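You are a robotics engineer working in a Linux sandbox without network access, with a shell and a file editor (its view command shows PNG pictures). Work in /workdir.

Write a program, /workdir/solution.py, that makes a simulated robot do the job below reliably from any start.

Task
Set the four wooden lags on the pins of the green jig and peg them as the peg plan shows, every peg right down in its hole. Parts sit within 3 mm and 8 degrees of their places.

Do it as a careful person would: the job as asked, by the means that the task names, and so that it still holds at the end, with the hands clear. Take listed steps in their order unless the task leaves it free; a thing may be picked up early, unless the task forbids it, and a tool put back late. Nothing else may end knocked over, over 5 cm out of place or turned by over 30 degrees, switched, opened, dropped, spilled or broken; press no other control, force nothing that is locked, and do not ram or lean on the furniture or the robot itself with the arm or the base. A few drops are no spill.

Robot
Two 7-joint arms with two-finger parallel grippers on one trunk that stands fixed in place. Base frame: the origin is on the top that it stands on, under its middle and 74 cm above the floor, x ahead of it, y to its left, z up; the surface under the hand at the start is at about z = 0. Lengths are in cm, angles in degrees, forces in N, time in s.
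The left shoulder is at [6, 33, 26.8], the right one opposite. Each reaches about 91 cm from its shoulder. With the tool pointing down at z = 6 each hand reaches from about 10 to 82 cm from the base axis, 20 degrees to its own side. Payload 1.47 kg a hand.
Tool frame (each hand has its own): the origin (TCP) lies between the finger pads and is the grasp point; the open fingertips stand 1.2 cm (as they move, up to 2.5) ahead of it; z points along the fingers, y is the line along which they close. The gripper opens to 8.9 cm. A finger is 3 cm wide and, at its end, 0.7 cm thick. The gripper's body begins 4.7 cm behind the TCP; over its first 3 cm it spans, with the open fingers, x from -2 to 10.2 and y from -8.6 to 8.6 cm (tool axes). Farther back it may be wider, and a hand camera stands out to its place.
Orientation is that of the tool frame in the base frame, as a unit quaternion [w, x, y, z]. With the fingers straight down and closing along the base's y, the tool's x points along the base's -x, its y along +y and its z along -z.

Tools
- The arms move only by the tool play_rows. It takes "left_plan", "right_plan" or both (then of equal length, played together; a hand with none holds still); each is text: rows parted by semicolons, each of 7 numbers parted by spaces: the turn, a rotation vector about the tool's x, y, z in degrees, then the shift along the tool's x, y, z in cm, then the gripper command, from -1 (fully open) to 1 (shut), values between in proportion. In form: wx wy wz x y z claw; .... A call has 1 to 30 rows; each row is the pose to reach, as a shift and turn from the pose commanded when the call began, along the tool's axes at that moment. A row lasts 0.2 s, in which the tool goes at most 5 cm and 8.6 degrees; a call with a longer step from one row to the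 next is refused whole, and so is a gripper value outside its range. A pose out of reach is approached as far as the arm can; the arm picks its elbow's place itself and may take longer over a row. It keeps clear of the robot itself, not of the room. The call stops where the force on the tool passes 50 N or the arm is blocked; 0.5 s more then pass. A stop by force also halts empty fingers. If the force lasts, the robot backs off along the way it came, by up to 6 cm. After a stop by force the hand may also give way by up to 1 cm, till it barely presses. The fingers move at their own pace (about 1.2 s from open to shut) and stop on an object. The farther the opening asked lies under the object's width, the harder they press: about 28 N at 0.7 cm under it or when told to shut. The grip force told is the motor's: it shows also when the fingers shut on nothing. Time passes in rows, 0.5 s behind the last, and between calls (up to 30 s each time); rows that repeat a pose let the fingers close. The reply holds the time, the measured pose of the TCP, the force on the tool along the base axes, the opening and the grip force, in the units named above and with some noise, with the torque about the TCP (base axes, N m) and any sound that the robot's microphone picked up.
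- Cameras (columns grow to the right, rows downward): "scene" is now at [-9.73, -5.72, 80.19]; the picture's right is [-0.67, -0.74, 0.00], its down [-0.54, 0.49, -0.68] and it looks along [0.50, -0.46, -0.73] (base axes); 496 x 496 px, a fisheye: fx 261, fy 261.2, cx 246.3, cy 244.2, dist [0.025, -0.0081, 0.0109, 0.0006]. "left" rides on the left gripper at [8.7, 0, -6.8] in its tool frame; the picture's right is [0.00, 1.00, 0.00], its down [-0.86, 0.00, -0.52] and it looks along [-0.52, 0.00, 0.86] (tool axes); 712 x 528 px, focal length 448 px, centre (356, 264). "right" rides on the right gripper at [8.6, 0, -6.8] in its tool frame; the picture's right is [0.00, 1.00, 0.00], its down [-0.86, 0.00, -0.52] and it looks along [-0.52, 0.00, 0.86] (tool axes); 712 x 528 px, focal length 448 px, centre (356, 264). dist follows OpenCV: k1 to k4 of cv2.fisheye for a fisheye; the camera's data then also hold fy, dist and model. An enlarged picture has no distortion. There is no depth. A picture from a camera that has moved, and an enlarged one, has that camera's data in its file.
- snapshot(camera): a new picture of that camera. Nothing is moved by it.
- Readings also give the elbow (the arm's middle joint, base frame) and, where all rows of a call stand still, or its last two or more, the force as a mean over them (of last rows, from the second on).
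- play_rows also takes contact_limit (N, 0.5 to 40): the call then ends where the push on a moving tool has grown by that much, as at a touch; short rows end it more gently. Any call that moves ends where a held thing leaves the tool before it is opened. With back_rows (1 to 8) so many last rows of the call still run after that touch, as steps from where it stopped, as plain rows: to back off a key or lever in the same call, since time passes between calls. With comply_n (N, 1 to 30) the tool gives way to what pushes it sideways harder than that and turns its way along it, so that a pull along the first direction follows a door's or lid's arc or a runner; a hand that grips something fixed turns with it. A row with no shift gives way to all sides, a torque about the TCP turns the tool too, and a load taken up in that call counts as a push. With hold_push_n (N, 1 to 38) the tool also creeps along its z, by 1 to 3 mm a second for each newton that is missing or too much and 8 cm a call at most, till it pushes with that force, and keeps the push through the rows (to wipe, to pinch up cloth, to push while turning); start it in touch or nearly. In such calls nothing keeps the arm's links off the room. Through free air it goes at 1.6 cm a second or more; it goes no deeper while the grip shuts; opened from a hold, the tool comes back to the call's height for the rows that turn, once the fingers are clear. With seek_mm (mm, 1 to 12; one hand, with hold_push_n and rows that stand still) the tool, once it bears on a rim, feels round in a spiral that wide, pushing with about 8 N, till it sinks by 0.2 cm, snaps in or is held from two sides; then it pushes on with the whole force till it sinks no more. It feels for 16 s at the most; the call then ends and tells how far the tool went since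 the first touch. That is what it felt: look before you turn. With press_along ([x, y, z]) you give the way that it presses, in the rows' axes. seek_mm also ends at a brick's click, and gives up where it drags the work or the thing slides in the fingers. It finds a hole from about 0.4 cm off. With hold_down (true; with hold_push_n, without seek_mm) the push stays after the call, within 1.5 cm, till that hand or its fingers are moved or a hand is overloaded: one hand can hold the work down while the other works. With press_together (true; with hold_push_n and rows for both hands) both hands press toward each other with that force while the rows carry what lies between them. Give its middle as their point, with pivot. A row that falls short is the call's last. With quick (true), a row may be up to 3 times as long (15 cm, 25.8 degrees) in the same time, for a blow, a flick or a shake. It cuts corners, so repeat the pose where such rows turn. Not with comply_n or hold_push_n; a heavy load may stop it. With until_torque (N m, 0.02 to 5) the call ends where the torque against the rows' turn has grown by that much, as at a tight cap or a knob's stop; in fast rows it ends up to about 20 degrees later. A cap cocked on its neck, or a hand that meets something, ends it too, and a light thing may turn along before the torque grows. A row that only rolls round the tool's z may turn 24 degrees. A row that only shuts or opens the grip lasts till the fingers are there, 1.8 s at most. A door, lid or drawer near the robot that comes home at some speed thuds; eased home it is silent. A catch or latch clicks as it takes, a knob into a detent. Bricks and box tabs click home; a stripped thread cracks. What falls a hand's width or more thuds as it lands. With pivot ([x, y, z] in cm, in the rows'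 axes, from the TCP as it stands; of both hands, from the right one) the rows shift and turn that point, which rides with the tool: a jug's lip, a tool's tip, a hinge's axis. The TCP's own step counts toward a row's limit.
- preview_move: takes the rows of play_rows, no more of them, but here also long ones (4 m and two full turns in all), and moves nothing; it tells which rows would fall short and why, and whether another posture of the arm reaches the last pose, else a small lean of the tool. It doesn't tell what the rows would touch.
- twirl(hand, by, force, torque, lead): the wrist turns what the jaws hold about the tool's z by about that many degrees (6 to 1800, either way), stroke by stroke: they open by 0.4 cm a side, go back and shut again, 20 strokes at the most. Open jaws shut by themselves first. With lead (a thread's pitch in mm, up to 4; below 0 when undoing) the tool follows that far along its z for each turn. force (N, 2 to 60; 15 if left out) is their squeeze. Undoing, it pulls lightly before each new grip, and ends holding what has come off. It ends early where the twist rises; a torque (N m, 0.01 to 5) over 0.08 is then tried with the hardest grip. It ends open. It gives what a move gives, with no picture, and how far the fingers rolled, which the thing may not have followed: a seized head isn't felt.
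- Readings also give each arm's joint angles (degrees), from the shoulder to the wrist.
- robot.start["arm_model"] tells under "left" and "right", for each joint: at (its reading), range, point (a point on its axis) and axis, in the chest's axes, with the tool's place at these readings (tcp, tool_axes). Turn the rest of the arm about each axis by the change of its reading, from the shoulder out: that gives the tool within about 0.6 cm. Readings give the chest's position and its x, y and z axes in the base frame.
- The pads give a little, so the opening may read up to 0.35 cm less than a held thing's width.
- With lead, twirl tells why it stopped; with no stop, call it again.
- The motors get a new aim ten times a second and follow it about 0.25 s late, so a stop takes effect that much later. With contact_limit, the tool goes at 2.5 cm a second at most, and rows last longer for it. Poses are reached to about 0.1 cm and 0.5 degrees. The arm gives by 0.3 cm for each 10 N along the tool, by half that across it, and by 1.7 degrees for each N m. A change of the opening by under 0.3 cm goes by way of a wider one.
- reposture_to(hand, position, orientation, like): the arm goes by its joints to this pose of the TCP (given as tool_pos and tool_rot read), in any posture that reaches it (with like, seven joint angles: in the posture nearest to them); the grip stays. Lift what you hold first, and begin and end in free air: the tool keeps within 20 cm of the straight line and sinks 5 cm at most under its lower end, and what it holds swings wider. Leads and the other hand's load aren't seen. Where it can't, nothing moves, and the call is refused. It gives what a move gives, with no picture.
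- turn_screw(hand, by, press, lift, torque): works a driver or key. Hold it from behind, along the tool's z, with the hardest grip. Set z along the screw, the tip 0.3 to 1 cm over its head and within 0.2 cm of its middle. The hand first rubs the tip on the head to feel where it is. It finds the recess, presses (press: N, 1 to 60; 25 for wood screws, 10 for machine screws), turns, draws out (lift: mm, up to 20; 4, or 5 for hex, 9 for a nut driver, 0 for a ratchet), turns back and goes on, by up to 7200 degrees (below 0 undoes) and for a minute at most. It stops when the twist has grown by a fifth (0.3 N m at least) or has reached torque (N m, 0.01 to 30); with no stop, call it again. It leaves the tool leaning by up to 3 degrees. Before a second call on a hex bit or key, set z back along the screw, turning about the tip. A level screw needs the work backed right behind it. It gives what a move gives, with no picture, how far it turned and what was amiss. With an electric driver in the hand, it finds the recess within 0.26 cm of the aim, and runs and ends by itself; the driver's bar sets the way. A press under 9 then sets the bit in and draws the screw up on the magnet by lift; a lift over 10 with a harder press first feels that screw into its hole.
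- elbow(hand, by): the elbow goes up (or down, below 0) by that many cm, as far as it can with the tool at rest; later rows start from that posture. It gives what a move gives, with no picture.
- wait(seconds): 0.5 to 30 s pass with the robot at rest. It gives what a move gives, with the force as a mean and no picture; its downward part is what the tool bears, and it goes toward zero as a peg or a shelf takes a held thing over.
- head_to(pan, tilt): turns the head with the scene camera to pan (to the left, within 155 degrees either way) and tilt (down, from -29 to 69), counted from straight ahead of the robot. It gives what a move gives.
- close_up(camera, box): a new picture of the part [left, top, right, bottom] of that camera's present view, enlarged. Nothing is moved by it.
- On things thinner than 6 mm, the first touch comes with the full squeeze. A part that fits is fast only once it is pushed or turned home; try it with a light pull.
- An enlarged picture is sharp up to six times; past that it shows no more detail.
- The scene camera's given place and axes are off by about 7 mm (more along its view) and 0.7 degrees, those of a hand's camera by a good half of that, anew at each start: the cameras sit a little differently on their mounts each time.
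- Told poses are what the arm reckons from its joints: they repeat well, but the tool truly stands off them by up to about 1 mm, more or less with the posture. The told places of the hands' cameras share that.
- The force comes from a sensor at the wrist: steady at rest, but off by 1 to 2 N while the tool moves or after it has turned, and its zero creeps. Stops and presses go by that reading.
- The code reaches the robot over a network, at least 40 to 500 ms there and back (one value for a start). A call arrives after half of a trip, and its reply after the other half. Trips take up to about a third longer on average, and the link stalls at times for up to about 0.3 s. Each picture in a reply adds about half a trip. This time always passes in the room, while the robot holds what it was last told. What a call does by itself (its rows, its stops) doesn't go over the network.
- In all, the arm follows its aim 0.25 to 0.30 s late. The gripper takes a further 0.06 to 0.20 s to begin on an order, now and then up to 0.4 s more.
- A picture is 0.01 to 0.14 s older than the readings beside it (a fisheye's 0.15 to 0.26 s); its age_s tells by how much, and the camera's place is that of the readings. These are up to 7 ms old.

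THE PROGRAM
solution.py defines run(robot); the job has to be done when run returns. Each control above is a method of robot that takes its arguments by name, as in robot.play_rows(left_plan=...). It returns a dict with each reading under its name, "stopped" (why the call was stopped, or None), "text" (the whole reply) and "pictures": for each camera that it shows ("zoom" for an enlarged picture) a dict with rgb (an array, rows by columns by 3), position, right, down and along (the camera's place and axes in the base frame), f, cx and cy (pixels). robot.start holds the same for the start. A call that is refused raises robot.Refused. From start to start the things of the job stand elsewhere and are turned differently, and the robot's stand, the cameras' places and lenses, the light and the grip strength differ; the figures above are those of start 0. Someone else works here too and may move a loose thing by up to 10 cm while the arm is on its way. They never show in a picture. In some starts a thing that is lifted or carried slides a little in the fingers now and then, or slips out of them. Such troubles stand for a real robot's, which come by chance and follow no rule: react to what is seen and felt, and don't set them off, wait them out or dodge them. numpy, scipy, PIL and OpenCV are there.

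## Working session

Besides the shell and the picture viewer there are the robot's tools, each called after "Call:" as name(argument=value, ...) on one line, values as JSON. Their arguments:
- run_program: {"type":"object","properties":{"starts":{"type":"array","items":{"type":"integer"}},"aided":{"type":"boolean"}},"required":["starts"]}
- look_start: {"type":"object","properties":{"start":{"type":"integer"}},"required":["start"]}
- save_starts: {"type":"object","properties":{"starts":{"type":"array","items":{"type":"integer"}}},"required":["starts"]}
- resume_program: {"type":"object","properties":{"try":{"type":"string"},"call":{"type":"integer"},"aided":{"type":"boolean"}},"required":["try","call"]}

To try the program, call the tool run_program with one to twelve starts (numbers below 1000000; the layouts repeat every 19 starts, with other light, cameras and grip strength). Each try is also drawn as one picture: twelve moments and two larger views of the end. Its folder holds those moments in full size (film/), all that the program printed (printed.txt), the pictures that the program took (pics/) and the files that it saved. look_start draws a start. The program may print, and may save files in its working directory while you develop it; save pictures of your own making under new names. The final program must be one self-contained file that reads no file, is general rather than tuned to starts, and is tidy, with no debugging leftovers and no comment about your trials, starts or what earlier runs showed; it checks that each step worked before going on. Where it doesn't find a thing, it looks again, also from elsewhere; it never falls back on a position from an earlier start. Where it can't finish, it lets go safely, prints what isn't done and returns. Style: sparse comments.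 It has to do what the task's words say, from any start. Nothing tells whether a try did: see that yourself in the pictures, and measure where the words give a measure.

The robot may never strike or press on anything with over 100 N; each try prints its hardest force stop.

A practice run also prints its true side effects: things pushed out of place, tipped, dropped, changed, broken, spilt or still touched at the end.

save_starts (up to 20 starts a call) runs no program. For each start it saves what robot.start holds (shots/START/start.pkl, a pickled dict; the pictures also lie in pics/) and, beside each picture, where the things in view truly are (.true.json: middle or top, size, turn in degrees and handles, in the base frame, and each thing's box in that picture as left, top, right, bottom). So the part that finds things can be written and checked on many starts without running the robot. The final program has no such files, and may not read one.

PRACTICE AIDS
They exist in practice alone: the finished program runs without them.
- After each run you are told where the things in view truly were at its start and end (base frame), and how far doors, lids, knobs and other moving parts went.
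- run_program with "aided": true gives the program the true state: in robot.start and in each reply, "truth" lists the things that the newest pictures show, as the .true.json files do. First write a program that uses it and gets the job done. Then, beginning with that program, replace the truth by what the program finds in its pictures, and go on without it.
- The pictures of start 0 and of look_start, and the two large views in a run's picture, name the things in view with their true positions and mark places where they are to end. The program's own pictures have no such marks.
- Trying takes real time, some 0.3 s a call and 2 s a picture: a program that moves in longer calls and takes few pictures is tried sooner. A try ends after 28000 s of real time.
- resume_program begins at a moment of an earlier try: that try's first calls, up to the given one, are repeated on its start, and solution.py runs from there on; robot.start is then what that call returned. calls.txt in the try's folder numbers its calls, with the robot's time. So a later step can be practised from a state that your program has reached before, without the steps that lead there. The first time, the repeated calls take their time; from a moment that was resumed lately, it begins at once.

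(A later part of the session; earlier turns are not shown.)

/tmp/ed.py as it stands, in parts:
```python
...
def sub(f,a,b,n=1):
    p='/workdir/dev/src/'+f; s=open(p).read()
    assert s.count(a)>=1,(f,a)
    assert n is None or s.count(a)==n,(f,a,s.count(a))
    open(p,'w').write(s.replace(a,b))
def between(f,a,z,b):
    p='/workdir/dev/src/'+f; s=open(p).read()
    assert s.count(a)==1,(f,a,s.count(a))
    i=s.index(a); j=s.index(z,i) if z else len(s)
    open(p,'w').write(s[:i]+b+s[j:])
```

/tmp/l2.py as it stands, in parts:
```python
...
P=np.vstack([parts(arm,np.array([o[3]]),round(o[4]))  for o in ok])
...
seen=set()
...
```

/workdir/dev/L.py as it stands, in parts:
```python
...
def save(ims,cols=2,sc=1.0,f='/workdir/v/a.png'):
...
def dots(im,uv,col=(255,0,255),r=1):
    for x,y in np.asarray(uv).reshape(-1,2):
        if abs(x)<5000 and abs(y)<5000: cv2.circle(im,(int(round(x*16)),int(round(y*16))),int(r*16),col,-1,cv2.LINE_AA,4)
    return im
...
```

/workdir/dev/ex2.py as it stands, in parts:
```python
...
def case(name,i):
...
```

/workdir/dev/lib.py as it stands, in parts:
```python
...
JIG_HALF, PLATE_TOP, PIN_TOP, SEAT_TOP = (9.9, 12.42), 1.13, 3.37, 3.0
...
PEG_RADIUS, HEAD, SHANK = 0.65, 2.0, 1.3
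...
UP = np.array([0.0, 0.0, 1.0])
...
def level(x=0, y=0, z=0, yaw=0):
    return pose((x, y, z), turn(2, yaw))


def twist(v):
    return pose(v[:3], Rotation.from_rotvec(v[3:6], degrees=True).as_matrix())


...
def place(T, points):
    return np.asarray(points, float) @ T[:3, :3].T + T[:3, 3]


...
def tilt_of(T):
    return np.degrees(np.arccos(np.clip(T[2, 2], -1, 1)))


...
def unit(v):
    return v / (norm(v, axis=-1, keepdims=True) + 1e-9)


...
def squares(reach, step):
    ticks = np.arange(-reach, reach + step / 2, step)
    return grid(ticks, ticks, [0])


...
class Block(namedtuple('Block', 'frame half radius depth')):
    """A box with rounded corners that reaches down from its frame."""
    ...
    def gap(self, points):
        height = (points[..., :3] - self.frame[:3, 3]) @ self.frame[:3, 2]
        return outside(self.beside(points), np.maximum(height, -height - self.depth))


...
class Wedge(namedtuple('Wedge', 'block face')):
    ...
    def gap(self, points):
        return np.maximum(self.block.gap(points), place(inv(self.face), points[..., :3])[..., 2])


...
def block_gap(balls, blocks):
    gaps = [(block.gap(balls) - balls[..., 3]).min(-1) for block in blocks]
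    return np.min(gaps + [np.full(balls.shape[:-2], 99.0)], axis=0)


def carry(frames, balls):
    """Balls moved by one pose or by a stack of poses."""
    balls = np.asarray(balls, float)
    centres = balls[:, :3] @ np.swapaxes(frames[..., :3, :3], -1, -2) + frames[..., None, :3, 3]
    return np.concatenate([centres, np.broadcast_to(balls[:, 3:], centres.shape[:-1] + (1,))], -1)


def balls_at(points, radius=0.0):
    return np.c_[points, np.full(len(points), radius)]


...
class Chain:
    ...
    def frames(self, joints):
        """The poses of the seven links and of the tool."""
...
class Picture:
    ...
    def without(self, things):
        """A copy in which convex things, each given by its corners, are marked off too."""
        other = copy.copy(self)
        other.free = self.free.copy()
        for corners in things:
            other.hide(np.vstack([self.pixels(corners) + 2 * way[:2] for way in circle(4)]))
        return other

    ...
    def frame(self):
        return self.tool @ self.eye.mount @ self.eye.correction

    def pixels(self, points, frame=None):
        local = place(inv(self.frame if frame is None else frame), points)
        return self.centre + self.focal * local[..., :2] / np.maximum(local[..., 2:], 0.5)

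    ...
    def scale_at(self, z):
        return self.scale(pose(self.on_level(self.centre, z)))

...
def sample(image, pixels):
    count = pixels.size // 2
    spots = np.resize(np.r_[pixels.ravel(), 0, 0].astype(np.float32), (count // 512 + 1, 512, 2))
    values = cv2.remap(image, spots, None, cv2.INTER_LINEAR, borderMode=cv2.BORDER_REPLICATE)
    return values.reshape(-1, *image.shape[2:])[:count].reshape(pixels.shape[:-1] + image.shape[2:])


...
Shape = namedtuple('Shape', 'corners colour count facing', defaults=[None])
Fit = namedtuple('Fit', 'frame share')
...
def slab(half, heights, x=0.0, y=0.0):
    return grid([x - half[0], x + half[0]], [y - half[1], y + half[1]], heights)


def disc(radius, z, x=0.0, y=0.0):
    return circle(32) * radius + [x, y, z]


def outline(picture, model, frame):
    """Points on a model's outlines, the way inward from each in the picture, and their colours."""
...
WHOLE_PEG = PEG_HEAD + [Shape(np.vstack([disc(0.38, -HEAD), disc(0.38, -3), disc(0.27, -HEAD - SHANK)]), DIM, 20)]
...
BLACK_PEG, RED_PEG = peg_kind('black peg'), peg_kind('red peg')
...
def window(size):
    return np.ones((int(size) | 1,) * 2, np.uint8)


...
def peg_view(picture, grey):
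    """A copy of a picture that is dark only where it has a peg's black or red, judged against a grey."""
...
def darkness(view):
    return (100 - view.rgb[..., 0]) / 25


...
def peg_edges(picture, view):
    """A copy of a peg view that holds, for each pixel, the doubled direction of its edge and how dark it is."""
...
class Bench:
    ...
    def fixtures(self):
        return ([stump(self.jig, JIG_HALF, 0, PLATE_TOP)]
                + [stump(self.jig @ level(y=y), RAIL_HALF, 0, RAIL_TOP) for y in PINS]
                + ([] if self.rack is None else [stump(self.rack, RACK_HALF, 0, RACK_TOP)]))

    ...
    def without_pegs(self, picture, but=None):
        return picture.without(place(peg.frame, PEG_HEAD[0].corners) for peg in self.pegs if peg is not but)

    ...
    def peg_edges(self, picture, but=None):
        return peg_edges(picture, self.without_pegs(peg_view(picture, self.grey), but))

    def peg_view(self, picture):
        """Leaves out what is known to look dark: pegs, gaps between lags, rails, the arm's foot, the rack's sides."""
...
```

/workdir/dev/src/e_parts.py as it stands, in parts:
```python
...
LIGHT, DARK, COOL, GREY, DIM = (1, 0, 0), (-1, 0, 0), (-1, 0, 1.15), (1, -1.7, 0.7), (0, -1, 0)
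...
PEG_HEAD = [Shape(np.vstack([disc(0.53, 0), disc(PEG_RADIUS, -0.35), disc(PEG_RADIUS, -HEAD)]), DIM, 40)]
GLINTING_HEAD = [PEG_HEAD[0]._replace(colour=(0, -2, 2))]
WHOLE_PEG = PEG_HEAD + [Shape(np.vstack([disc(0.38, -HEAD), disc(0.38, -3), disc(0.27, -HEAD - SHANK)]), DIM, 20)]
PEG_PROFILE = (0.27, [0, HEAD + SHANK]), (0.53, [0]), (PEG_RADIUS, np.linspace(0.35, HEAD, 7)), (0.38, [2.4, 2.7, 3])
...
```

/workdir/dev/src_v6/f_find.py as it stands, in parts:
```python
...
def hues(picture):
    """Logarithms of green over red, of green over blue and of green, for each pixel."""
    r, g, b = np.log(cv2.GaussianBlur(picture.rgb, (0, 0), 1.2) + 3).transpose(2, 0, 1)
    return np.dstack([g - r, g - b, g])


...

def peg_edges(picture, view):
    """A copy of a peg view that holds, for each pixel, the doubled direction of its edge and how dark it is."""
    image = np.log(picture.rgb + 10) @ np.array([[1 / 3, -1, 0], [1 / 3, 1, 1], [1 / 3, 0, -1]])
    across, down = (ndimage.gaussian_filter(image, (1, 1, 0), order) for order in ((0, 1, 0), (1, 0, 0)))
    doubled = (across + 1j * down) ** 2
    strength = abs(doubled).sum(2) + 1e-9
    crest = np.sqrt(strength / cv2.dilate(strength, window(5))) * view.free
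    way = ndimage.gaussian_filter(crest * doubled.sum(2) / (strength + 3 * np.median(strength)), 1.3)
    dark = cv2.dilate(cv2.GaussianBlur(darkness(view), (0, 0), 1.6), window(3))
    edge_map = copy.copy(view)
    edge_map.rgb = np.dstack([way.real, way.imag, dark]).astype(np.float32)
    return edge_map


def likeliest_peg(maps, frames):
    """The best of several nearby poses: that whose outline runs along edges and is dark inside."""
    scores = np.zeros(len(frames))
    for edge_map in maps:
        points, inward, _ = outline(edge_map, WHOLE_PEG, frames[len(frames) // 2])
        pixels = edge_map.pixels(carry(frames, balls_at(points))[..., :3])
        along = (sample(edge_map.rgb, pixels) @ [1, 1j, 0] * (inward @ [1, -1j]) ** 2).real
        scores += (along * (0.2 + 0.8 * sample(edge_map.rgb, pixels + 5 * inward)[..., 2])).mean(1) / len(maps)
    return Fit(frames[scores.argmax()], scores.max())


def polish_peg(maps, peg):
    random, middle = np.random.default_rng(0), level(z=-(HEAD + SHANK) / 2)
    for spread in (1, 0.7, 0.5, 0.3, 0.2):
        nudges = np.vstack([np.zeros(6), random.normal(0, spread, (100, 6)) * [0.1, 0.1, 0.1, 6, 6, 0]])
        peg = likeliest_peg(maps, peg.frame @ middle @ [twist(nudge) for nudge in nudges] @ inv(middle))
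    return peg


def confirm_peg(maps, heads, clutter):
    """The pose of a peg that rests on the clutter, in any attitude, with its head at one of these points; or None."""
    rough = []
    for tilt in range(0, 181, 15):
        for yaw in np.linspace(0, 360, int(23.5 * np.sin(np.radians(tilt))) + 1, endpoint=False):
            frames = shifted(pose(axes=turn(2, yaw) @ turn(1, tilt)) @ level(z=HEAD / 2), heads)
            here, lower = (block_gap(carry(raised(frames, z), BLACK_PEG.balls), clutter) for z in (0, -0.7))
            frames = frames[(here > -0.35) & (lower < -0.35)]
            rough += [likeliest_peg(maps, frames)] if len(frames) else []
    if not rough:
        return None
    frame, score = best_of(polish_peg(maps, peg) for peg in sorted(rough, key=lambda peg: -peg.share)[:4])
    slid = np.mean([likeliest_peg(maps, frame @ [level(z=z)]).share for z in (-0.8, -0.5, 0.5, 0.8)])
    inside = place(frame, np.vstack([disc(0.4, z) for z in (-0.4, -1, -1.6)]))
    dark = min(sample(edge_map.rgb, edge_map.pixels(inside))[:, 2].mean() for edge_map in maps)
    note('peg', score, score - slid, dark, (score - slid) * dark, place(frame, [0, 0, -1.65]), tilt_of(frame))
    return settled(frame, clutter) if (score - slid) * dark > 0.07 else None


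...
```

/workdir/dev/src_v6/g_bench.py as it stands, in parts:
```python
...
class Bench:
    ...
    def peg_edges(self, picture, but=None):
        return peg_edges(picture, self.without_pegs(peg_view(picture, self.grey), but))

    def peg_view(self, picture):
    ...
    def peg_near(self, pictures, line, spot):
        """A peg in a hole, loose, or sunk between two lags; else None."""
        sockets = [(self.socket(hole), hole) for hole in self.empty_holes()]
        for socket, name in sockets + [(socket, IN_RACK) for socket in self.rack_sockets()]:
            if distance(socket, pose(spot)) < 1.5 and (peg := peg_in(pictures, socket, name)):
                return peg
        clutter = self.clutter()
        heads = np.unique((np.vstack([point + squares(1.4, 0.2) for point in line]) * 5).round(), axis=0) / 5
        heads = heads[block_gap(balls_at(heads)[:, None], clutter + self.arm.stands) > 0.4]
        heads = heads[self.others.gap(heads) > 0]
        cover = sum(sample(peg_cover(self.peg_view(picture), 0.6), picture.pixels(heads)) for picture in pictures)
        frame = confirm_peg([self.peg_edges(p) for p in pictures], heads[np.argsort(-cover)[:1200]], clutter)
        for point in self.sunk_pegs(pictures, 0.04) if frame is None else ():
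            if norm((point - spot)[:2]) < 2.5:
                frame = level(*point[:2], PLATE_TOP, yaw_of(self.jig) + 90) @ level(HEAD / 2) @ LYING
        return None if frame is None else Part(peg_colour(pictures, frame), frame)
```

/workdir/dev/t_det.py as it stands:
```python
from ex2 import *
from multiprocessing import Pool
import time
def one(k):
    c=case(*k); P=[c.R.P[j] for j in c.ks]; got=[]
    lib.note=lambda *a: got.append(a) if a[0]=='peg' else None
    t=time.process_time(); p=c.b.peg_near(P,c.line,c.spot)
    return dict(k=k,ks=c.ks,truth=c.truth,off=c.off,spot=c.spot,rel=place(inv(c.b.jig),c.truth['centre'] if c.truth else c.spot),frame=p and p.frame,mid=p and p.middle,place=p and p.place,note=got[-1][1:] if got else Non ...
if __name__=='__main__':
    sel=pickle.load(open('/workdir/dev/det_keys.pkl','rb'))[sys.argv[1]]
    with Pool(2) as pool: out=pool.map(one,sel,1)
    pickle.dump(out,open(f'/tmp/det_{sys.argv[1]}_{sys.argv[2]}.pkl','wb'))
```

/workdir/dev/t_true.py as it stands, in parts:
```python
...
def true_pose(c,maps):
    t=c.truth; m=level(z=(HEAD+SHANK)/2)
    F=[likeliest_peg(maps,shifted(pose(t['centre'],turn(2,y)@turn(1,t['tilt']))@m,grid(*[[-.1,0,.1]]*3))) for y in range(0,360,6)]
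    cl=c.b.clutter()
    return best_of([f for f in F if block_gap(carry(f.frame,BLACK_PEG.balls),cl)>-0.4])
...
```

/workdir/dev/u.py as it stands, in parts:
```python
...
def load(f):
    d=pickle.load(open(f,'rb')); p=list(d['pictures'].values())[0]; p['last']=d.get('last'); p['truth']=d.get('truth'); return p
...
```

View /workdir/v/a.png

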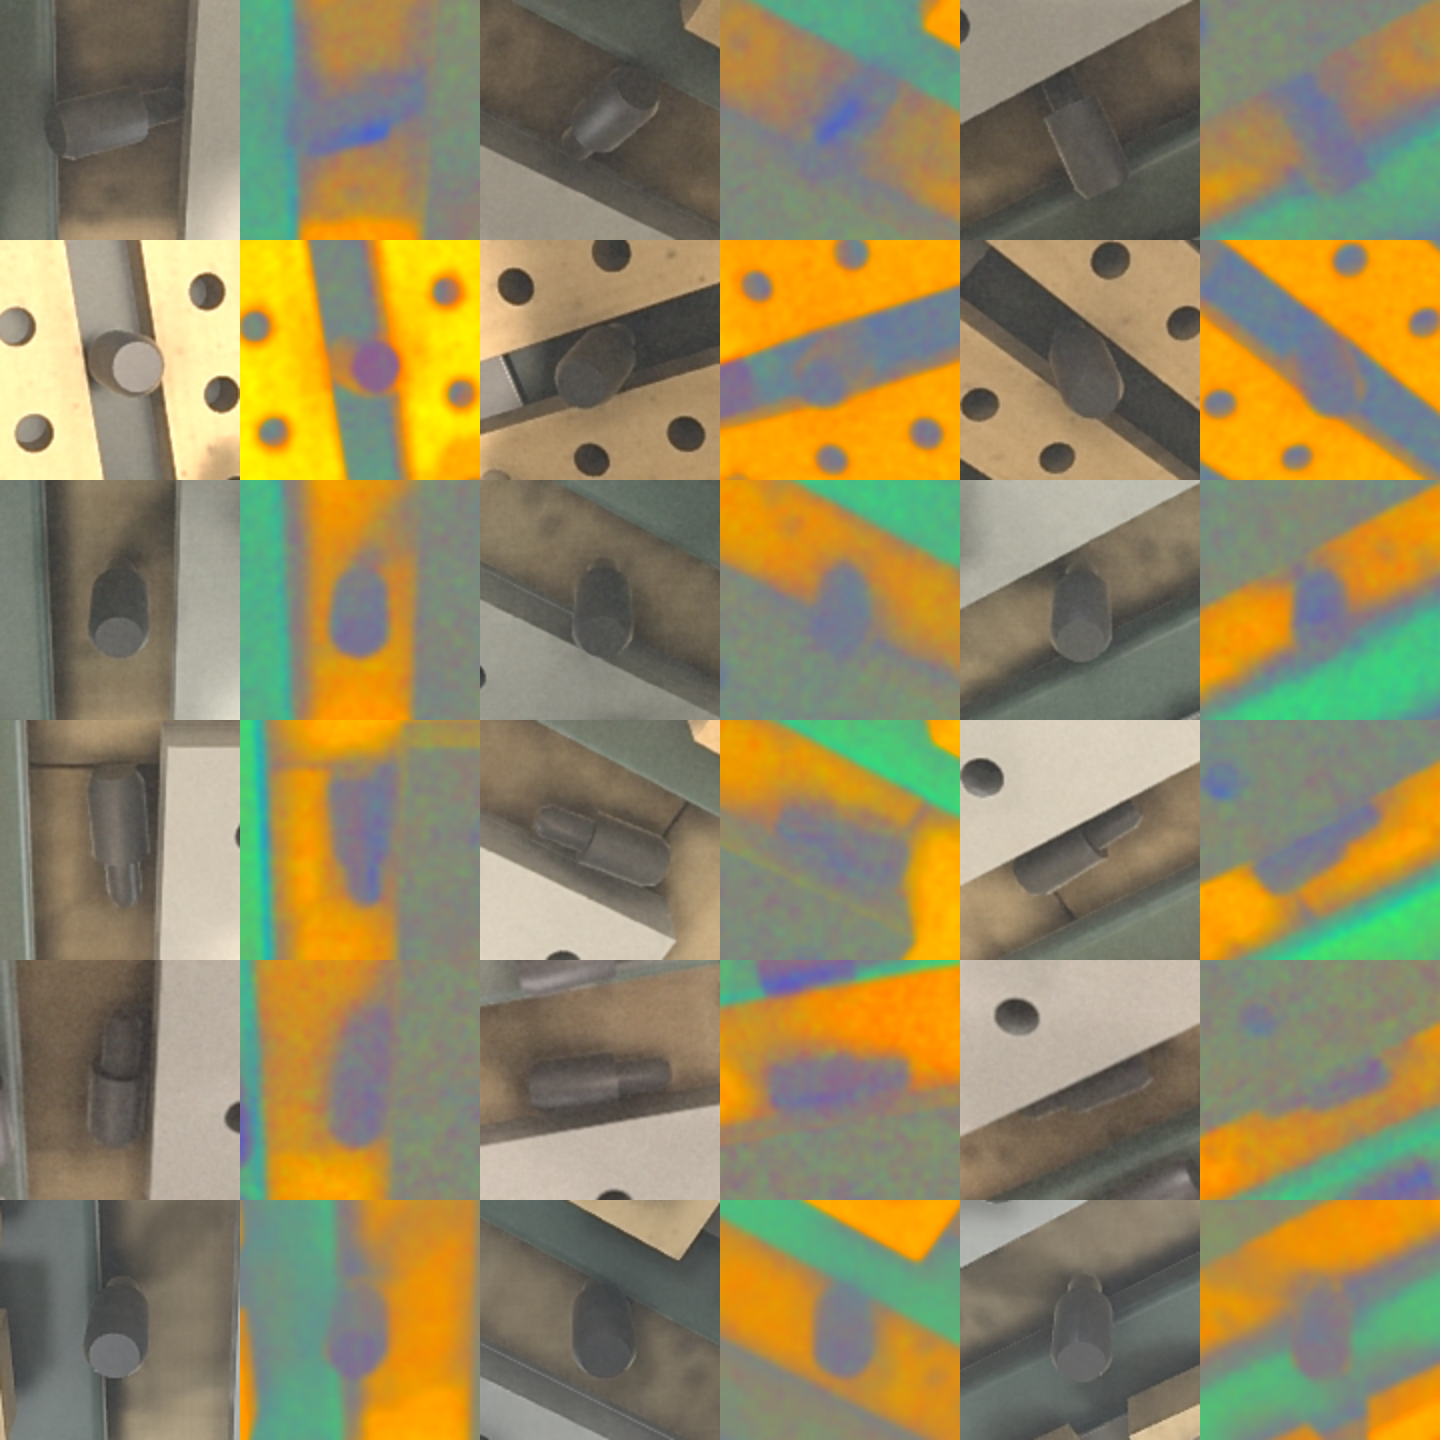

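```bash
cd /workdir/dev && cat > t_pix.py <<'E'
from t_true import *
def skyline(picture, blocks):
    heights = np.zeros(picture.free.shape, np.float32)
    for z, block in itertools.product(np.arange(0.2, 3.1, 0.2), blocks):
        if block.frame[2, 3] > z - 0.1:
            corners = picture.pixels(place(block.frame, slab(block.half, [0, z - block.frame[2, 3]])))
            cv2.fillConvexPoly(heights, cv2.convexHull(corners.round().astype(np.int32)), z)
    return heights
if __name__=='__main__':
    O=pickle.load(open('/tmp/det_pos_a.pkl','rb')); D=[]; seen=set(); rng=np.random.default_rng(0)
    for o in O:
        t=o['truth']; key=o['k'][0],tuple(np.round(np.array(t['centre'])/0.6))
        if key in seen or t['name'][0]!='b': continue
        seen.add(key); c=case(*o['k']); P=[c.R.P[j] for j in c.ks]
        f=o['frame'] if o['frame'] is not None and norm(o['mid']-t['centre'])<0.4 and abs(tilt_of(o['frame'])-t['tilt'])<20 else true_pose(c,[c.b.peg_edges(p) for p in P]).frame
        if f is None: continue
        for p in P:
            sil=p.free-p.without([place(f,s.corners) for s in WHOLE_PEG[:1]]).free; whole=p.free-p.without([place(f,s.corners) for s in WHOLE_PEG]).free
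            H=skyline(p,c.b.fixtures()+[l.block for l in c.b.lags if l.place is not None]); free=c.b.without_pegs(p).free>0
            ins=(cv2.erode(sil,window(9))>0)&(H<place(f,[0,0,-1])[2]+0.3)&free
            out=(cv2.dilate(whole,window(61))>0)&(cv2.dilate(whole,window(5))==0)&free
            rgb=cv2.GaussianBlur(p.rgb,(0,0),1.2); d=darkness(peg_view(p,c.b.grey)); X=np.dstack([rgb,d,H])
            pick=lambda m:X[m][rng.integers(m.sum(),size=300)]
            if ins.sum()>60 and out.sum()>100: D.append(dict(k=o['k'],grey=c.b.grey,ins=pick(ins),out=pick(out)))
    pickle.dump(D,open('/tmp/pix.pkl','wb')); print(len(D))
E
python3 t_pix.py && cat > t_pix2.py <<'E'
from L import *
D=pickle.load(open('/tmp/pix.pkl','rb'))
def feat(X,grey):
    r,g,b=(np.log(X[:,:3]+3)+[grey[0],0,grey[1]]).T
    return np.c_[r-b,g-(r+b)/2,g-grey[2],X[:,3:]]
I=np.vstack([feat(d['ins'],d['grey']) for d in D]); O=np.vstack([feat(d['out'],d['grey']) for d in D])
if __name__=='__main__':
    print(np.percentile(I,[1,5,25,50,75,95,99],axis=0)[:,:4].T)
    print('now: in',I[:,3].mean(),'out',O[:,3].mean())
    ims=[]
    for lo,hi in ((-9,-1.4),(-1.4,-1.0),(-1.0,-0.5),(-0.5,9)):
        h=[np.histogram2d(X[m,1],X[m,0],(100,150),((-.1,.2),(-.4,1.0)))[0] for X in (I,O) for m in [(X[:,2]>lo)&(X[:,2]<hi)]]
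        im=np.dstack([np.log1p(h[0])*50,np.log1p(h[1])*50,h[0]*0]); im[33]+=[0,0,200]; im[:,43]+=[0,0,200]; im[50]+=[0,0,120]; im[:,64]+=[0,0,120]; ims.append(cv2.resize(im,None,fx=4,fy=4,interpolation=0))
    save(ims,2)
E
python3 t_pix2.py
```

```text
420
[[-0.104 -0.072 -0.028 -0.004  0.026  0.127  0.235]
 [-0.038 -0.03  -0.02  -0.013 -0.005  0.009  0.022]
 [-1.571 -1.394 -1.144 -0.972 -0.8   -0.519 -0.267]
 [ 0.     0.452  0.975  1.     1.     1.     1.   ]]
now: in 0.915010216988886 out 0.18004188182413516
```

View /workdir/v/a.png

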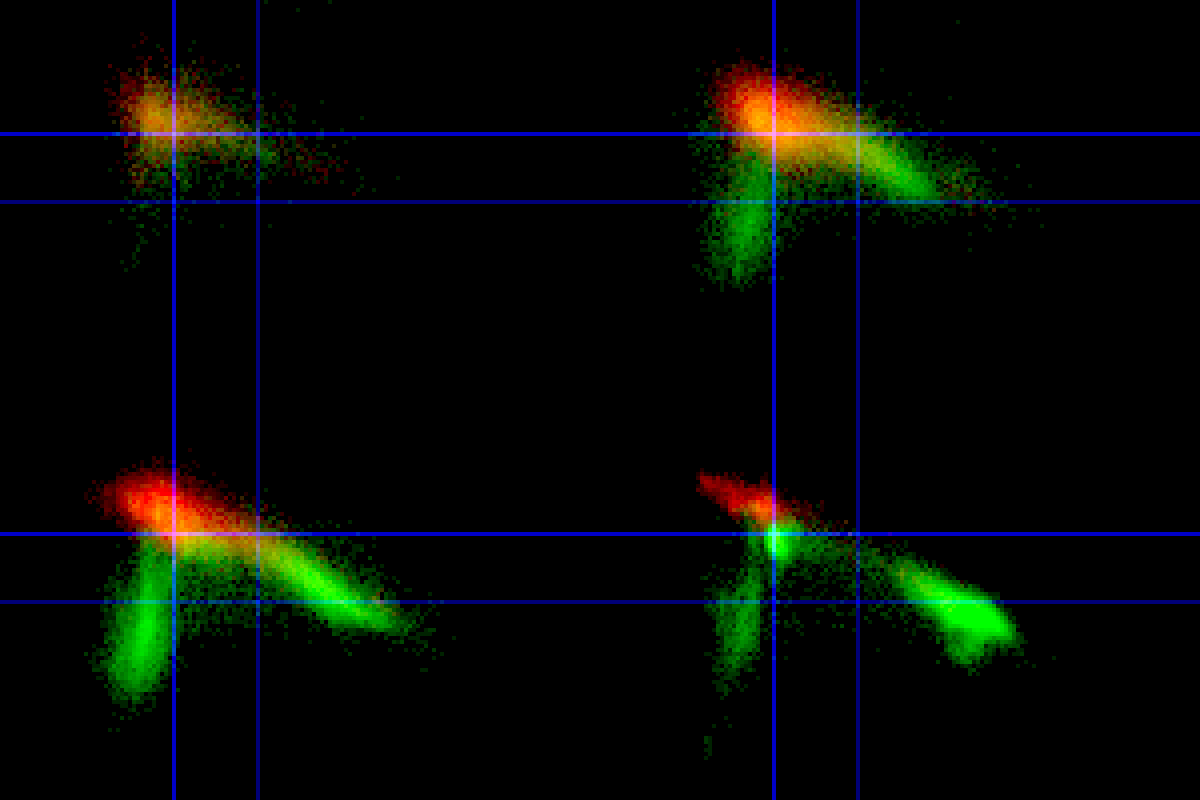

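```bash
cd /workdir && cp -r dev/src dev/src_v7 && cd dev && python3 - <<'E'
import pickle,numpy as np,collections
O=pickle.load(open('/tmp/det_pos_a.pkl','rb')); K=pickle.load(open('det_keys.pkl','rb')); G=collections.defaultdict(list)
for o in O:
    t=o['truth']; err=np.linalg.norm(o['mid']-t['centre']) if o['frame'] is not None else 9
    tilt=np.degrees(np.arccos(np.clip(o['frame'][2,2],-1,1))) if o['frame'] is not None else -1
    G[o['k'][0],tuple(np.round(np.array(t['centre'])/0.6))].append((o,err<0.6 and abs(tilt-t['tilt'])<27))
hard=[o['k'] for v in G.values() if not all(g for _,g in v) for o,_ in v]
weak=[min(v,key=lambda x:x[0]['note'][3] if x[0]['note'] else 9)[0] for v in G.values() if all(g for _,g in v)]
weak=[o['k'] for o in sorted(weak,key=lambda o:o['note'][3] if o['note'] else 9)[:50]]
K['hard']=hard+weak; print(len(hard)); pickle.dump(K,open('det_keys.pkl','wb'))
pickle.dump([o for o in O if o['k'] in K['hard']],open('/tmp/det_hard_a.pkl','wb'))
print(np.round(np.percentile([o['note'][3] for o in O if o['note']],[2,5,10,25,50,75]),3))
E
timeout 575 python3 t_det.py neg3 a && python3 t_detshow.py neg3 a 0.04
```

```text
42
[0.03  0.054 0.082 0.103 0.134 0.191]
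016 1 57 p303 [-4.4 10.6  2.2] None 0.15 0.07 0.67 0.050 [ 18.8 -24.1   2.5]
017 2 0 p50 [ 0.  -4.6  1.8] [ 23.  -33.3   1.8] 0.23 0.07 1.00 0.072 [ 23.  -33.3   2. ]
017 2 3 p105 [ 2.8 -3.7  3.6] [ 25.8 -31.8   3.6] 0.24 0.16 0.98 0.156 [ 25.8 -31.8   3.7]
019 17 27 p164 [-11.  -33.9   0.6] None 0.16 0.06 0.94 0.052 [ 11.9 -66.    1.9]
034 1002 7 p114 [-11.  -34.9   0.6] None 0.14 0.07 0.93 0.062 [ 12.  -66.2   1.9]
034 1002 22 p167 [-11.  -34.6   0.6] None 0.15 0.06 0.88 0.052 [ 11.7 -66.2   1.5]
034 1008 99 p428 [-11.1 -33.7   0.6] None 0.13 0.06 0.99 0.057 [ 12.  -66.2   2. ]
103 of 105 groups 0 never 0 mean time 5.3
```

```bash
cd /workdir/dev && cat ed.py | head -20 && python3 - <<'E'
from ed import *
between('f_find','def peg_view(picture, grey):','def darkness(view):','''def peg_view(picture, grey):
    """A copy of a picture that is dark only where it has a peg's black or red, judged against a grey."""
    cyan, yellow, light = (hues(picture) - grey).transpose(2, 0, 1)
    green, warm = (cyan + yellow) / 2, yellow - cyan
    light = np.minimum(light + 16 * np.clip(green, -0.02, 0.06) + 3 * np.clip(warm - 0.15, 0, 0.3), 0)
    dark = cv2.morphologyEx(light * picture.free, cv2.MORPH_BLACKHAT, window(4.2 * picture.scale_at(2)))
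    black = np.min([(dark - 0.3) / 0.2, (0.015 - green) / 0.03, (0.17 - abs(warm)) / 0.2], axis=0)
    view = copy.copy(picture)
    view.rgb = np.dstack([100 - 25 * np.clip(np.maximum(black, (-cyan - 0.65) / 0.3) + 0.5, 0, 1)] * 3)
    return view


''')
E
grep -n "def darkness" -B3 -A3 src/f_find.py
```

```text
import re
def sub(f,a,b,n=1):
    p='/workdir/dev/src/'+f; s=open(p).read()
    assert s.count(a)>=1,(f,a)
    assert n is None or s.count(a)==n,(f,a,s.count(a))
    open(p,'w').write(s.replace(a,b))
def between(f,a,z,b):
    p='/workdir/dev/src/'+f; s=open(p).read()
    assert s.count(a)==1,(f,a,s.count(a))
    i=s.index(a); j=s.index(z,i) if z else len(s)
    open(p,'w').write(s[:i]+b+s[j:])
280-    return view
281-
282-
283:def darkness(view):
284-    return (100 - view.rgb[..., 0]) / 25
285-
286-Traceback (most recent call last):
  File "<stdin>", line 2, in <module>
  File "/workdir/dev/ed.py", line 8, in between
    p='/workdir/dev/src/'+f; s=open(p).read()
                               ~~~~^^^
FileNotFoundError: [Errno 2] No such file or directory: '/workdir/dev/src/f_find'
```

```bash
cd /workdir/dev && python3 - <<'E'
from ed import *
between('f_find.py','def peg_view(picture, grey):','def darkness(view):','''def peg_view(picture, grey):
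    """A copy of a picture that is dark only where it has a peg's black or red, judged against a grey."""
    cyan, yellow, light = (hues(picture) - grey).transpose(2, 0, 1)
    green, warm = (cyan + yellow) / 2, yellow - cyan
    light = np.minimum(light + 16 * np.clip(green, -0.02, 0.06) + 3 * np.clip(warm - 0.15, 0, 0.3), 0)
    dark = cv2.morphologyEx(light * picture.free, cv2.MORPH_BLACKHAT, window(4.2 * picture.scale_at(2)))
    black = np.min([(dark - 0.3) / 0.2, (0.015 - green) / 0.03, (0.17 - abs(warm)) / 0.2], axis=0)
    view = copy.copy(picture)
    view.rgb = np.dstack([100 - 25 * np.clip(np.maximum(black, (-cyan - 0.65) / 0.3) + 0.5, 0, 1)] * 3)
    return view


''')
E
cp lib.py lib_old.py; python3 build.py final
cat > t_dark.py <<'E'
from t_true import *
import lib_old
ims=[]
for a in sys.argv[1:]:
    n,i=a.split(':'); c=case(n,int(i)); P=[c.R.P[j] for j in c.ks]; row=[]
    for p in P:
        u,v=p.pixels(np.array(c.truth['centre'])).round().astype(int); s=80
        for im in (255*(p.rgb/160).clip(0,1)**0.7,(peg_view(p,c.b.grey).rgb-75)*10,(lib_old.peg_view(p,c.b.grey).rgb-75)*[10,10,8]):
            row.append(np.pad(im.clip(0,255),((s,s),(s,s),(0,0)))[v:v+2*s,u:u+2*s])
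    ims+=row+[row[0]*0]*(9-len(row))
save(ims,9)
E
python3 t_dark.py 034_start1008:16 034_start1008:0 034_start1003:1 017_start7:6 019_start17:12 020_start16:2 017_start1:7
```

```text
1881 lines
```

View /workdir/v/a.png

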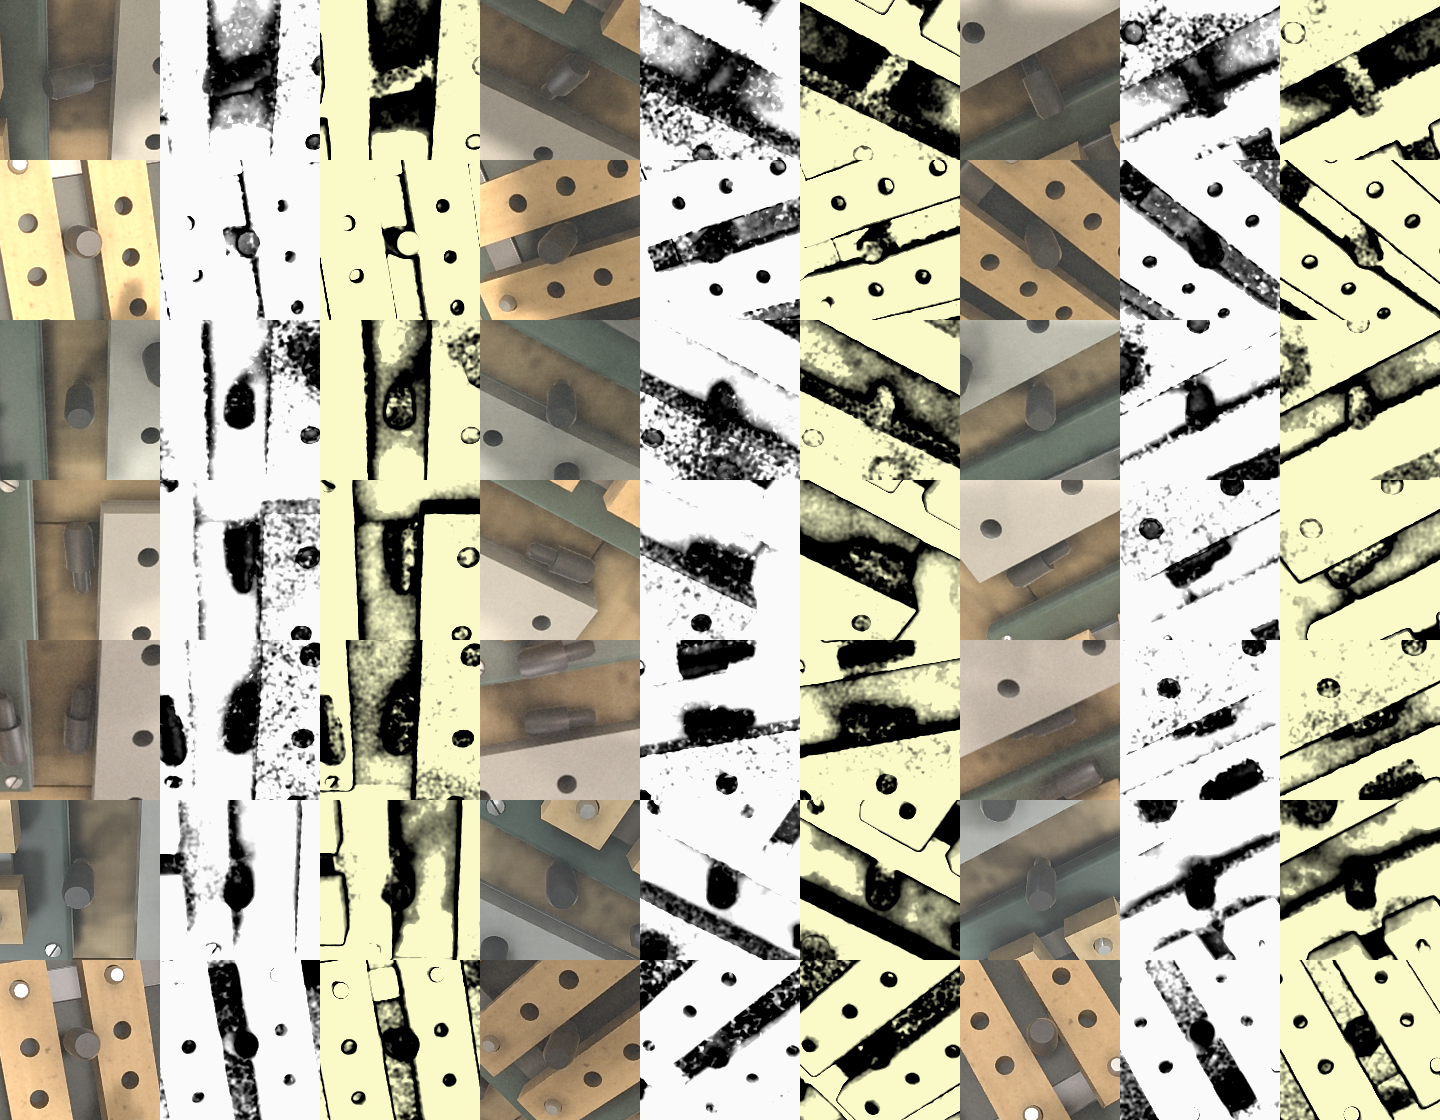

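```bash
cd /workdir/dev && python3 - <<'E'
from ed import *
sub('f_find.py','light + 16 * np.clip(green, -0.02, 0.06) + 3 * np.clip(warm - 0.15, 0, 0.3), 0)','light - 0.15 + 16 * np.clip(green - 0.01, 0, 0.06) + 3 * np.clip(warm - 0.1, 0, 0.33), 0)')
sub('f_find.py','(0.015 - green) / 0.03, (0.17 - abs(warm)) / 0.2]','(0.012 - green) / 0.03, (0.22 - abs(warm + 0.05)) / 0.2]')
E
python3 build.py final; timeout 575 python3 t_det.py hard b; python3 t_detshow.py hard b 0
```

```text
1881 lines
17 1 [ 4.1 -6.8  2.9] t0 7W74 10W88 13+88
17 7 [  5.3 -14.6   0.7] t90 6r42 8+208 10+173
19 15 [  4.5 -14.2   0.7] t90 4+139 6+146 13-42 15-32
19 15 [  5.1 -14.    1.9] t69 9W100 25W92
19 16 [  1.3 -13.9   0.7] t90 4+155 7+157 9-26 12-49
19 16 [  2.8 -14.6   0.9] t68 38W131 42-26 44-46
20 16 [ -5.2 -13.    1.7] t0 2W141 3W131
34 1003 [ -7.3 -13.9   0.7] t90 23r59 33+189
34 1005 [-1.3 -4.   3.7] t90 4-64 5+168
34 1008 [-0.  -5.8  2.9] t0 0r40 35+103 91+110 134+112
75 of 92 groups 64 never 3 mean time 5.4
```

```bash
cd /workdir/dev && cp -r src /tmp/src_b && python3 - <<'E'
from ed import *
sub('e_parts.py',"WHOLE_PEG = PEG_HEAD + [Shape(np.vstack([disc(0.38, -HEAD), disc(0.38, -3), disc(0.27, -HEAD - SHANK)]), DIM, 20)]",
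"""WHOLE_PEG = PEG_HEAD + [Shape(np.vstack([disc(0.38, -HEAD), disc(0.38, -3), disc(0.27, -HEAD - SHANK)]), DIM, 20),
                        Shape(disc(0.53, 0), DIM, 12, UP), Shape(disc(PEG_RADIUS, -HEAD), DIM, 12, -UP)]""")
between('f_find.py','def likeliest_peg(maps, frames):','def polish_peg(','''def likeliest_peg(maps, frames):
    """The best of several nearby poses: that whose outline, where it shows, runs along edges and is dark inside."""
    scores, typical = np.zeros(len(frames)), frames[len(frames) // 2]
    for edge_map in maps:
        points, inward, _ = outline(edge_map, WHOLE_PEG, typical)
        sights = points + np.outer([0.2, 0.8, 1.6], unit(place(inv(typical), edge_map.frame[:3, 3])))[:, None]
        open_ = Block(level(), (0, 0), PEG_RADIUS, HEAD).gap(sights).min(0) > -0.03
        points, inward = carry(frames, balls_at(points[open_]))[..., :3], inward[open_]
        pixels = edge_map.pixels(points)
        found = sample(edge_map.rgb, pixels)
        shown = points[..., 2] > found[..., 3] - 0.3
        along = (found @ [1, 1j, 0, 0] * (inward @ [1, -1j]) ** 2).real * shown
        along *= 0.2 + 0.8 * sample(edge_map.rgb, pixels + 5 * inward)[..., 2]
        scores += along.sum(1) / np.maximum(shown.sum(1), FLOOR) / len(maps)
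    return Fit(frames[scores.argmax()], scores.max())


FLOOR = 45


''')
sub('f_find.py','def peg_edges(picture, view):','''def skyline(picture, blocks):
    """For each pixel, the height at which its line of sight first meets one of some upright blocks."""
    heights = np.zeros(picture.free.shape, np.float32)
    for z, block in itertools.product(np.arange(0.1, SEAT_TOP, 0.2), blocks):
        if block.frame[2, 3] > z:
            corners = picture.pixels(place(block.frame, slab(block.half, [0, z - block.frame[2, 3]])))
            cv2.fillConvexPoly(heights, cv2.convexHull(corners.round().astype(np.int32)), z)
    return heights


def peg_edges(picture, view, blocks):''')
sub('f_find.py','np.dstack([way.real, way.imag, dark])','np.dstack([way.real, way.imag, dark, skyline(picture, blocks)])')
sub('f_find.py','''    dark = min(sample(edge_map.rgb, edge_map.pixels(inside))[:, 2].mean() for edge_map in maps)
''','''    found = np.array([sample(edge_map.rgb, edge_map.pixels(inside)) for edge_map in maps])
    dark = np.maximum(found[..., 2], found[..., 3] > inside[:, 2] + 0.4).mean(1).min()
''')
sub('g_bench.py','''        return peg_edges(picture, self.without_pegs(peg_view(picture, self.grey), but))
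''','''        blocks = self.fixtures() + [lag.block for lag in self.lags if lag.place is not None]
        return peg_edges(picture, self.without_pegs(peg_view(picture, self.grey), but), blocks)
''')
E
python3 build.py final; timeout 575 python3 t_det.py hard c; python3 t_detshow.py hard c 0
```

```text
1903 lines
17 7 [  5.3 -14.6   0.7] t90 6-64 8+211 10+192
19 15 [  4.5 -14.2   0.7] t90 4+148 6+158 13-27 15-54
19 15 [  5.1 -14.    1.9] t69 9-59 25+169
19 16 [  1.3 -13.9   0.7] t90 4+160 7+168 9-22 12-49
19 16 [  2.8 -14.6   0.9] t68 38+129 42-35 44-25
34 1003 [ -7.3 -13.9   0.7] t90 23r68 33+205
34 1008 [-0.  -5.8  2.9] t0 0r52 35+140 91+139 134+146
23 1 [-4.1 23.4  0.7] t90 15r69
19 16 [  5.4 -14.    0.6] t90 30W144
19 16 [  1.3 -13.5   0.7] t90 2W115
79 of 92 groups 64 never 3 mean time 5.7
```

```bash
cd /workdir/dev && cat > t_found.py <<'E'
from t_true import *
O={o['k']:o for o in pickle.load(open(f'/tmp/det_{sys.argv[1]}.pkl','rb'))}; ims=[]
for a in sys.argv[2:]:
    n,i=a.split(':'); c=case(n,int(i)); P=[c.R.P[j] for j in c.ks]; row=[]; o=O[n,int(i)]; print(a,c.truth and (c.truth['centre'],c.truth['tilt']),o['mid'],o['note'] and [np.round(x,3) for x in o['note']])
    for p in P:
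        u,v=p.pixels(np.array(c.truth['centre'] if c.truth else o['note'][4])).round().astype(int); s=60
        for im,dot in ((255*(p.rgb/160).clip(0,1)**0.7,1),((peg_view(p,c.b.grey).rgb-75)*10,0)):
            im=cv2.resize(np.pad(im.clip(0,255),((s,s),(s,s),(0,0)))[v:v+2*s,u:u+2*s].astype(np.uint8),None,fx=2,fy=2)
            if dot and o['frame'] is not None: dots(im,(p.pixels(place(o['frame'],outline(p,WHOLE_PEG,o['frame'])[0]))-[u-s,v-s]+.25)*2,(255,0,0))
            row.append(im)
    ims+=row+[row[0]*0]*(6-len(row))
save(ims,6,0.85)
E
python3 t_found.py hard_c 019_start16:30 019_start16:2 023_start1:15 017_start7:6 034_start1003:23;  timeout 550 python3 t_det.py neg3 c && python3 t_detshow.py neg3 c 0.04
```

```text
019_start16:30 ([28.4, -57.0, 0.6], 90) [ 25.673 -57.565   0.635] [np.float64(0.215), np.float64(0.146), np.float32(0.984), np.float64(0.144), array([ 25.714, -57.605,   0.875]), np.float64(68.31)]
019_start16:2 ([24.3, -56.5, 0.7], 90) [ 24.511 -56.769   0.093] [np.float64(0.242), np.float64(0.124), np.float32(0.931), np.float64(0.115), array([ 24.511, -56.769,   0.093]), np.float64(84.335)]
023_start1:15 ([19.0, -9.6, 0.7], 90) None [np.float64(0.169), np.float64(0.082), np.float32(0.839), np.float64(0.069), array([18.963, -9.426,  0.69 ]), np.float64(73.768)]
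017_start7:6 ([28.3, -57.6, 0.7], 90) None [np.float64(0.143), np.float64(0.081), np.float32(0.794), np.float64(0.064), array([ 27.684, -57.695,   1.035]), np.float64(109.424)]
034_start1003:23 ([15.7, -56.9, 0.7], 90) None [np.float64(0.183), np.float64(0.07), np.float32(0.965), np.float64(0.068), array([ 15.667, -56.952,   0.268]), np.float64(82.69)]
016 1 57 p303 [-4.4 10.6  2.2] None 0.15 0.10 0.50 0.048 [ 18.7 -24.1   2.3]
017 2 0 p50 [ 0.  -4.6  1.8] [ 23.  -33.2   1.8] 0.18 0.07 0.86 0.062 [ 23.2 -33.1   1.5]
017 2 3 p105 [ 2.8 -3.7  3.6] [ 25.9 -31.8   3.6] 0.24 0.17 0.98 0.164 [ 25.8 -31.8   3.6]
019 15 24 p151 [-4.  10.5  2. ] None 0.16 0.08 0.59 0.050 [ 18.8 -34.2   2.2]
023 1 20 p189 [-4.2 -7.9  1.8] None 0.14 0.06 0.78 0.047 [ 18.8 -41.6   2. ]
034 1008 99 p428 [-11.1 -33.7   0.6] None 0.15 0.07 0.81 0.056 [ 11.7 -67.    0.3]
103 of 105 groups 0 never 0 mean time 5.3
```

View /workdir/v/a.png

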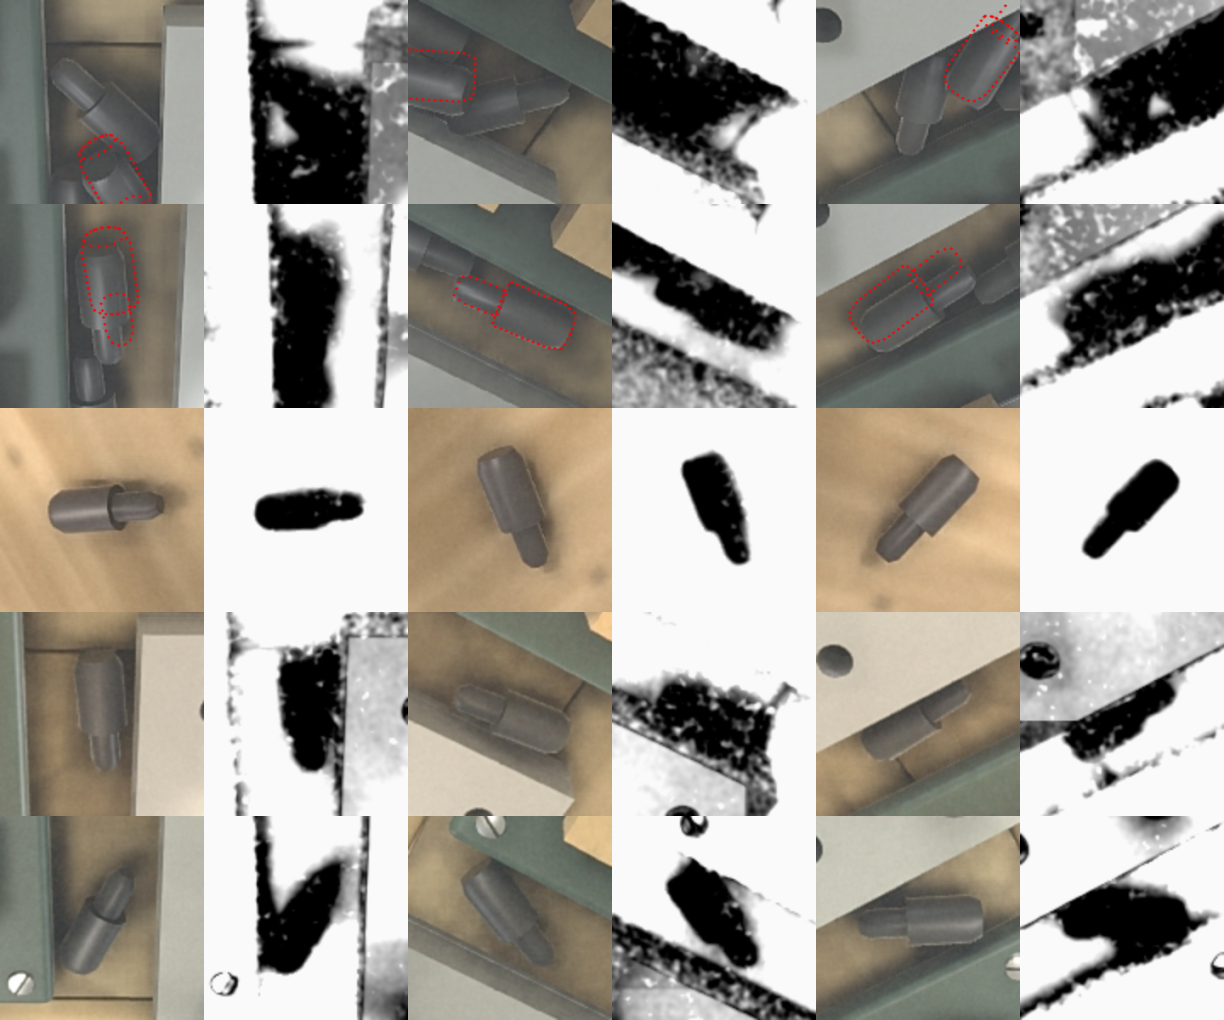

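```bash
cd /workdir/dev && python3 - <<'E'
from ed import *
sub('g_bench.py','point + squares(1.4, 0.2) for point in line','point + squares(2, 0.2) for point in line')
sub('f_find.py','def polish_peg(maps, peg):','def polish_peg(maps, peg, clutter):')
sub('f_find.py','''        peg = likeliest_peg(maps, peg.frame @ middle @ [twist(nudge) for nudge in nudges] @ inv(middle))
''','''        frames = peg.frame @ middle @ [twist(nudge) for nudge in nudges] @ inv(middle)
        peg = likeliest_peg(maps, frames[block_gap(carry(frames, BLACK_PEG.balls), clutter) > -0.36])
''')
sub('f_find.py','polish_peg(maps, peg) for','polish_peg(maps, peg, clutter) for')
E
python3 build.py final; timeout 575 python3 t_det.py hard d; python3 t_detshow.py hard d 0
```

```text
1904 lines
19 15 [  4.5 -14.2   0.7] t90 4+151 6+158 13-19 15-40
19 15 [  5.1 -14.    1.9] t69 9W114 25+169
19 16 [  1.3 -13.9   0.7] t90 4+167 7+172 9-26 12-54
19 16 [  2.8 -14.6   0.9] t68 38+129 42-57 44-36
34 1008 [-0.  -5.8  2.9] t0 0r52 35+140 91+139 134+146
19 16 [  5.4 -14.    0.6] t90 30W140
20 3 [  1.9 -14.5   0.7] t90 1W178
82 of 92 groups 64 never 2 mean time 5.7
```

```bash
cd /workdir/dev && python3 t_det.py neg d && python3 t_detshow.py neg d 0.05 && python3 t_det.py pos d && python3 t_detshow.py pos d 0
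```

```text
Still running in the background as job /tmp/bash_jobs.1000/a4bb1971595a (pid 13627).
```

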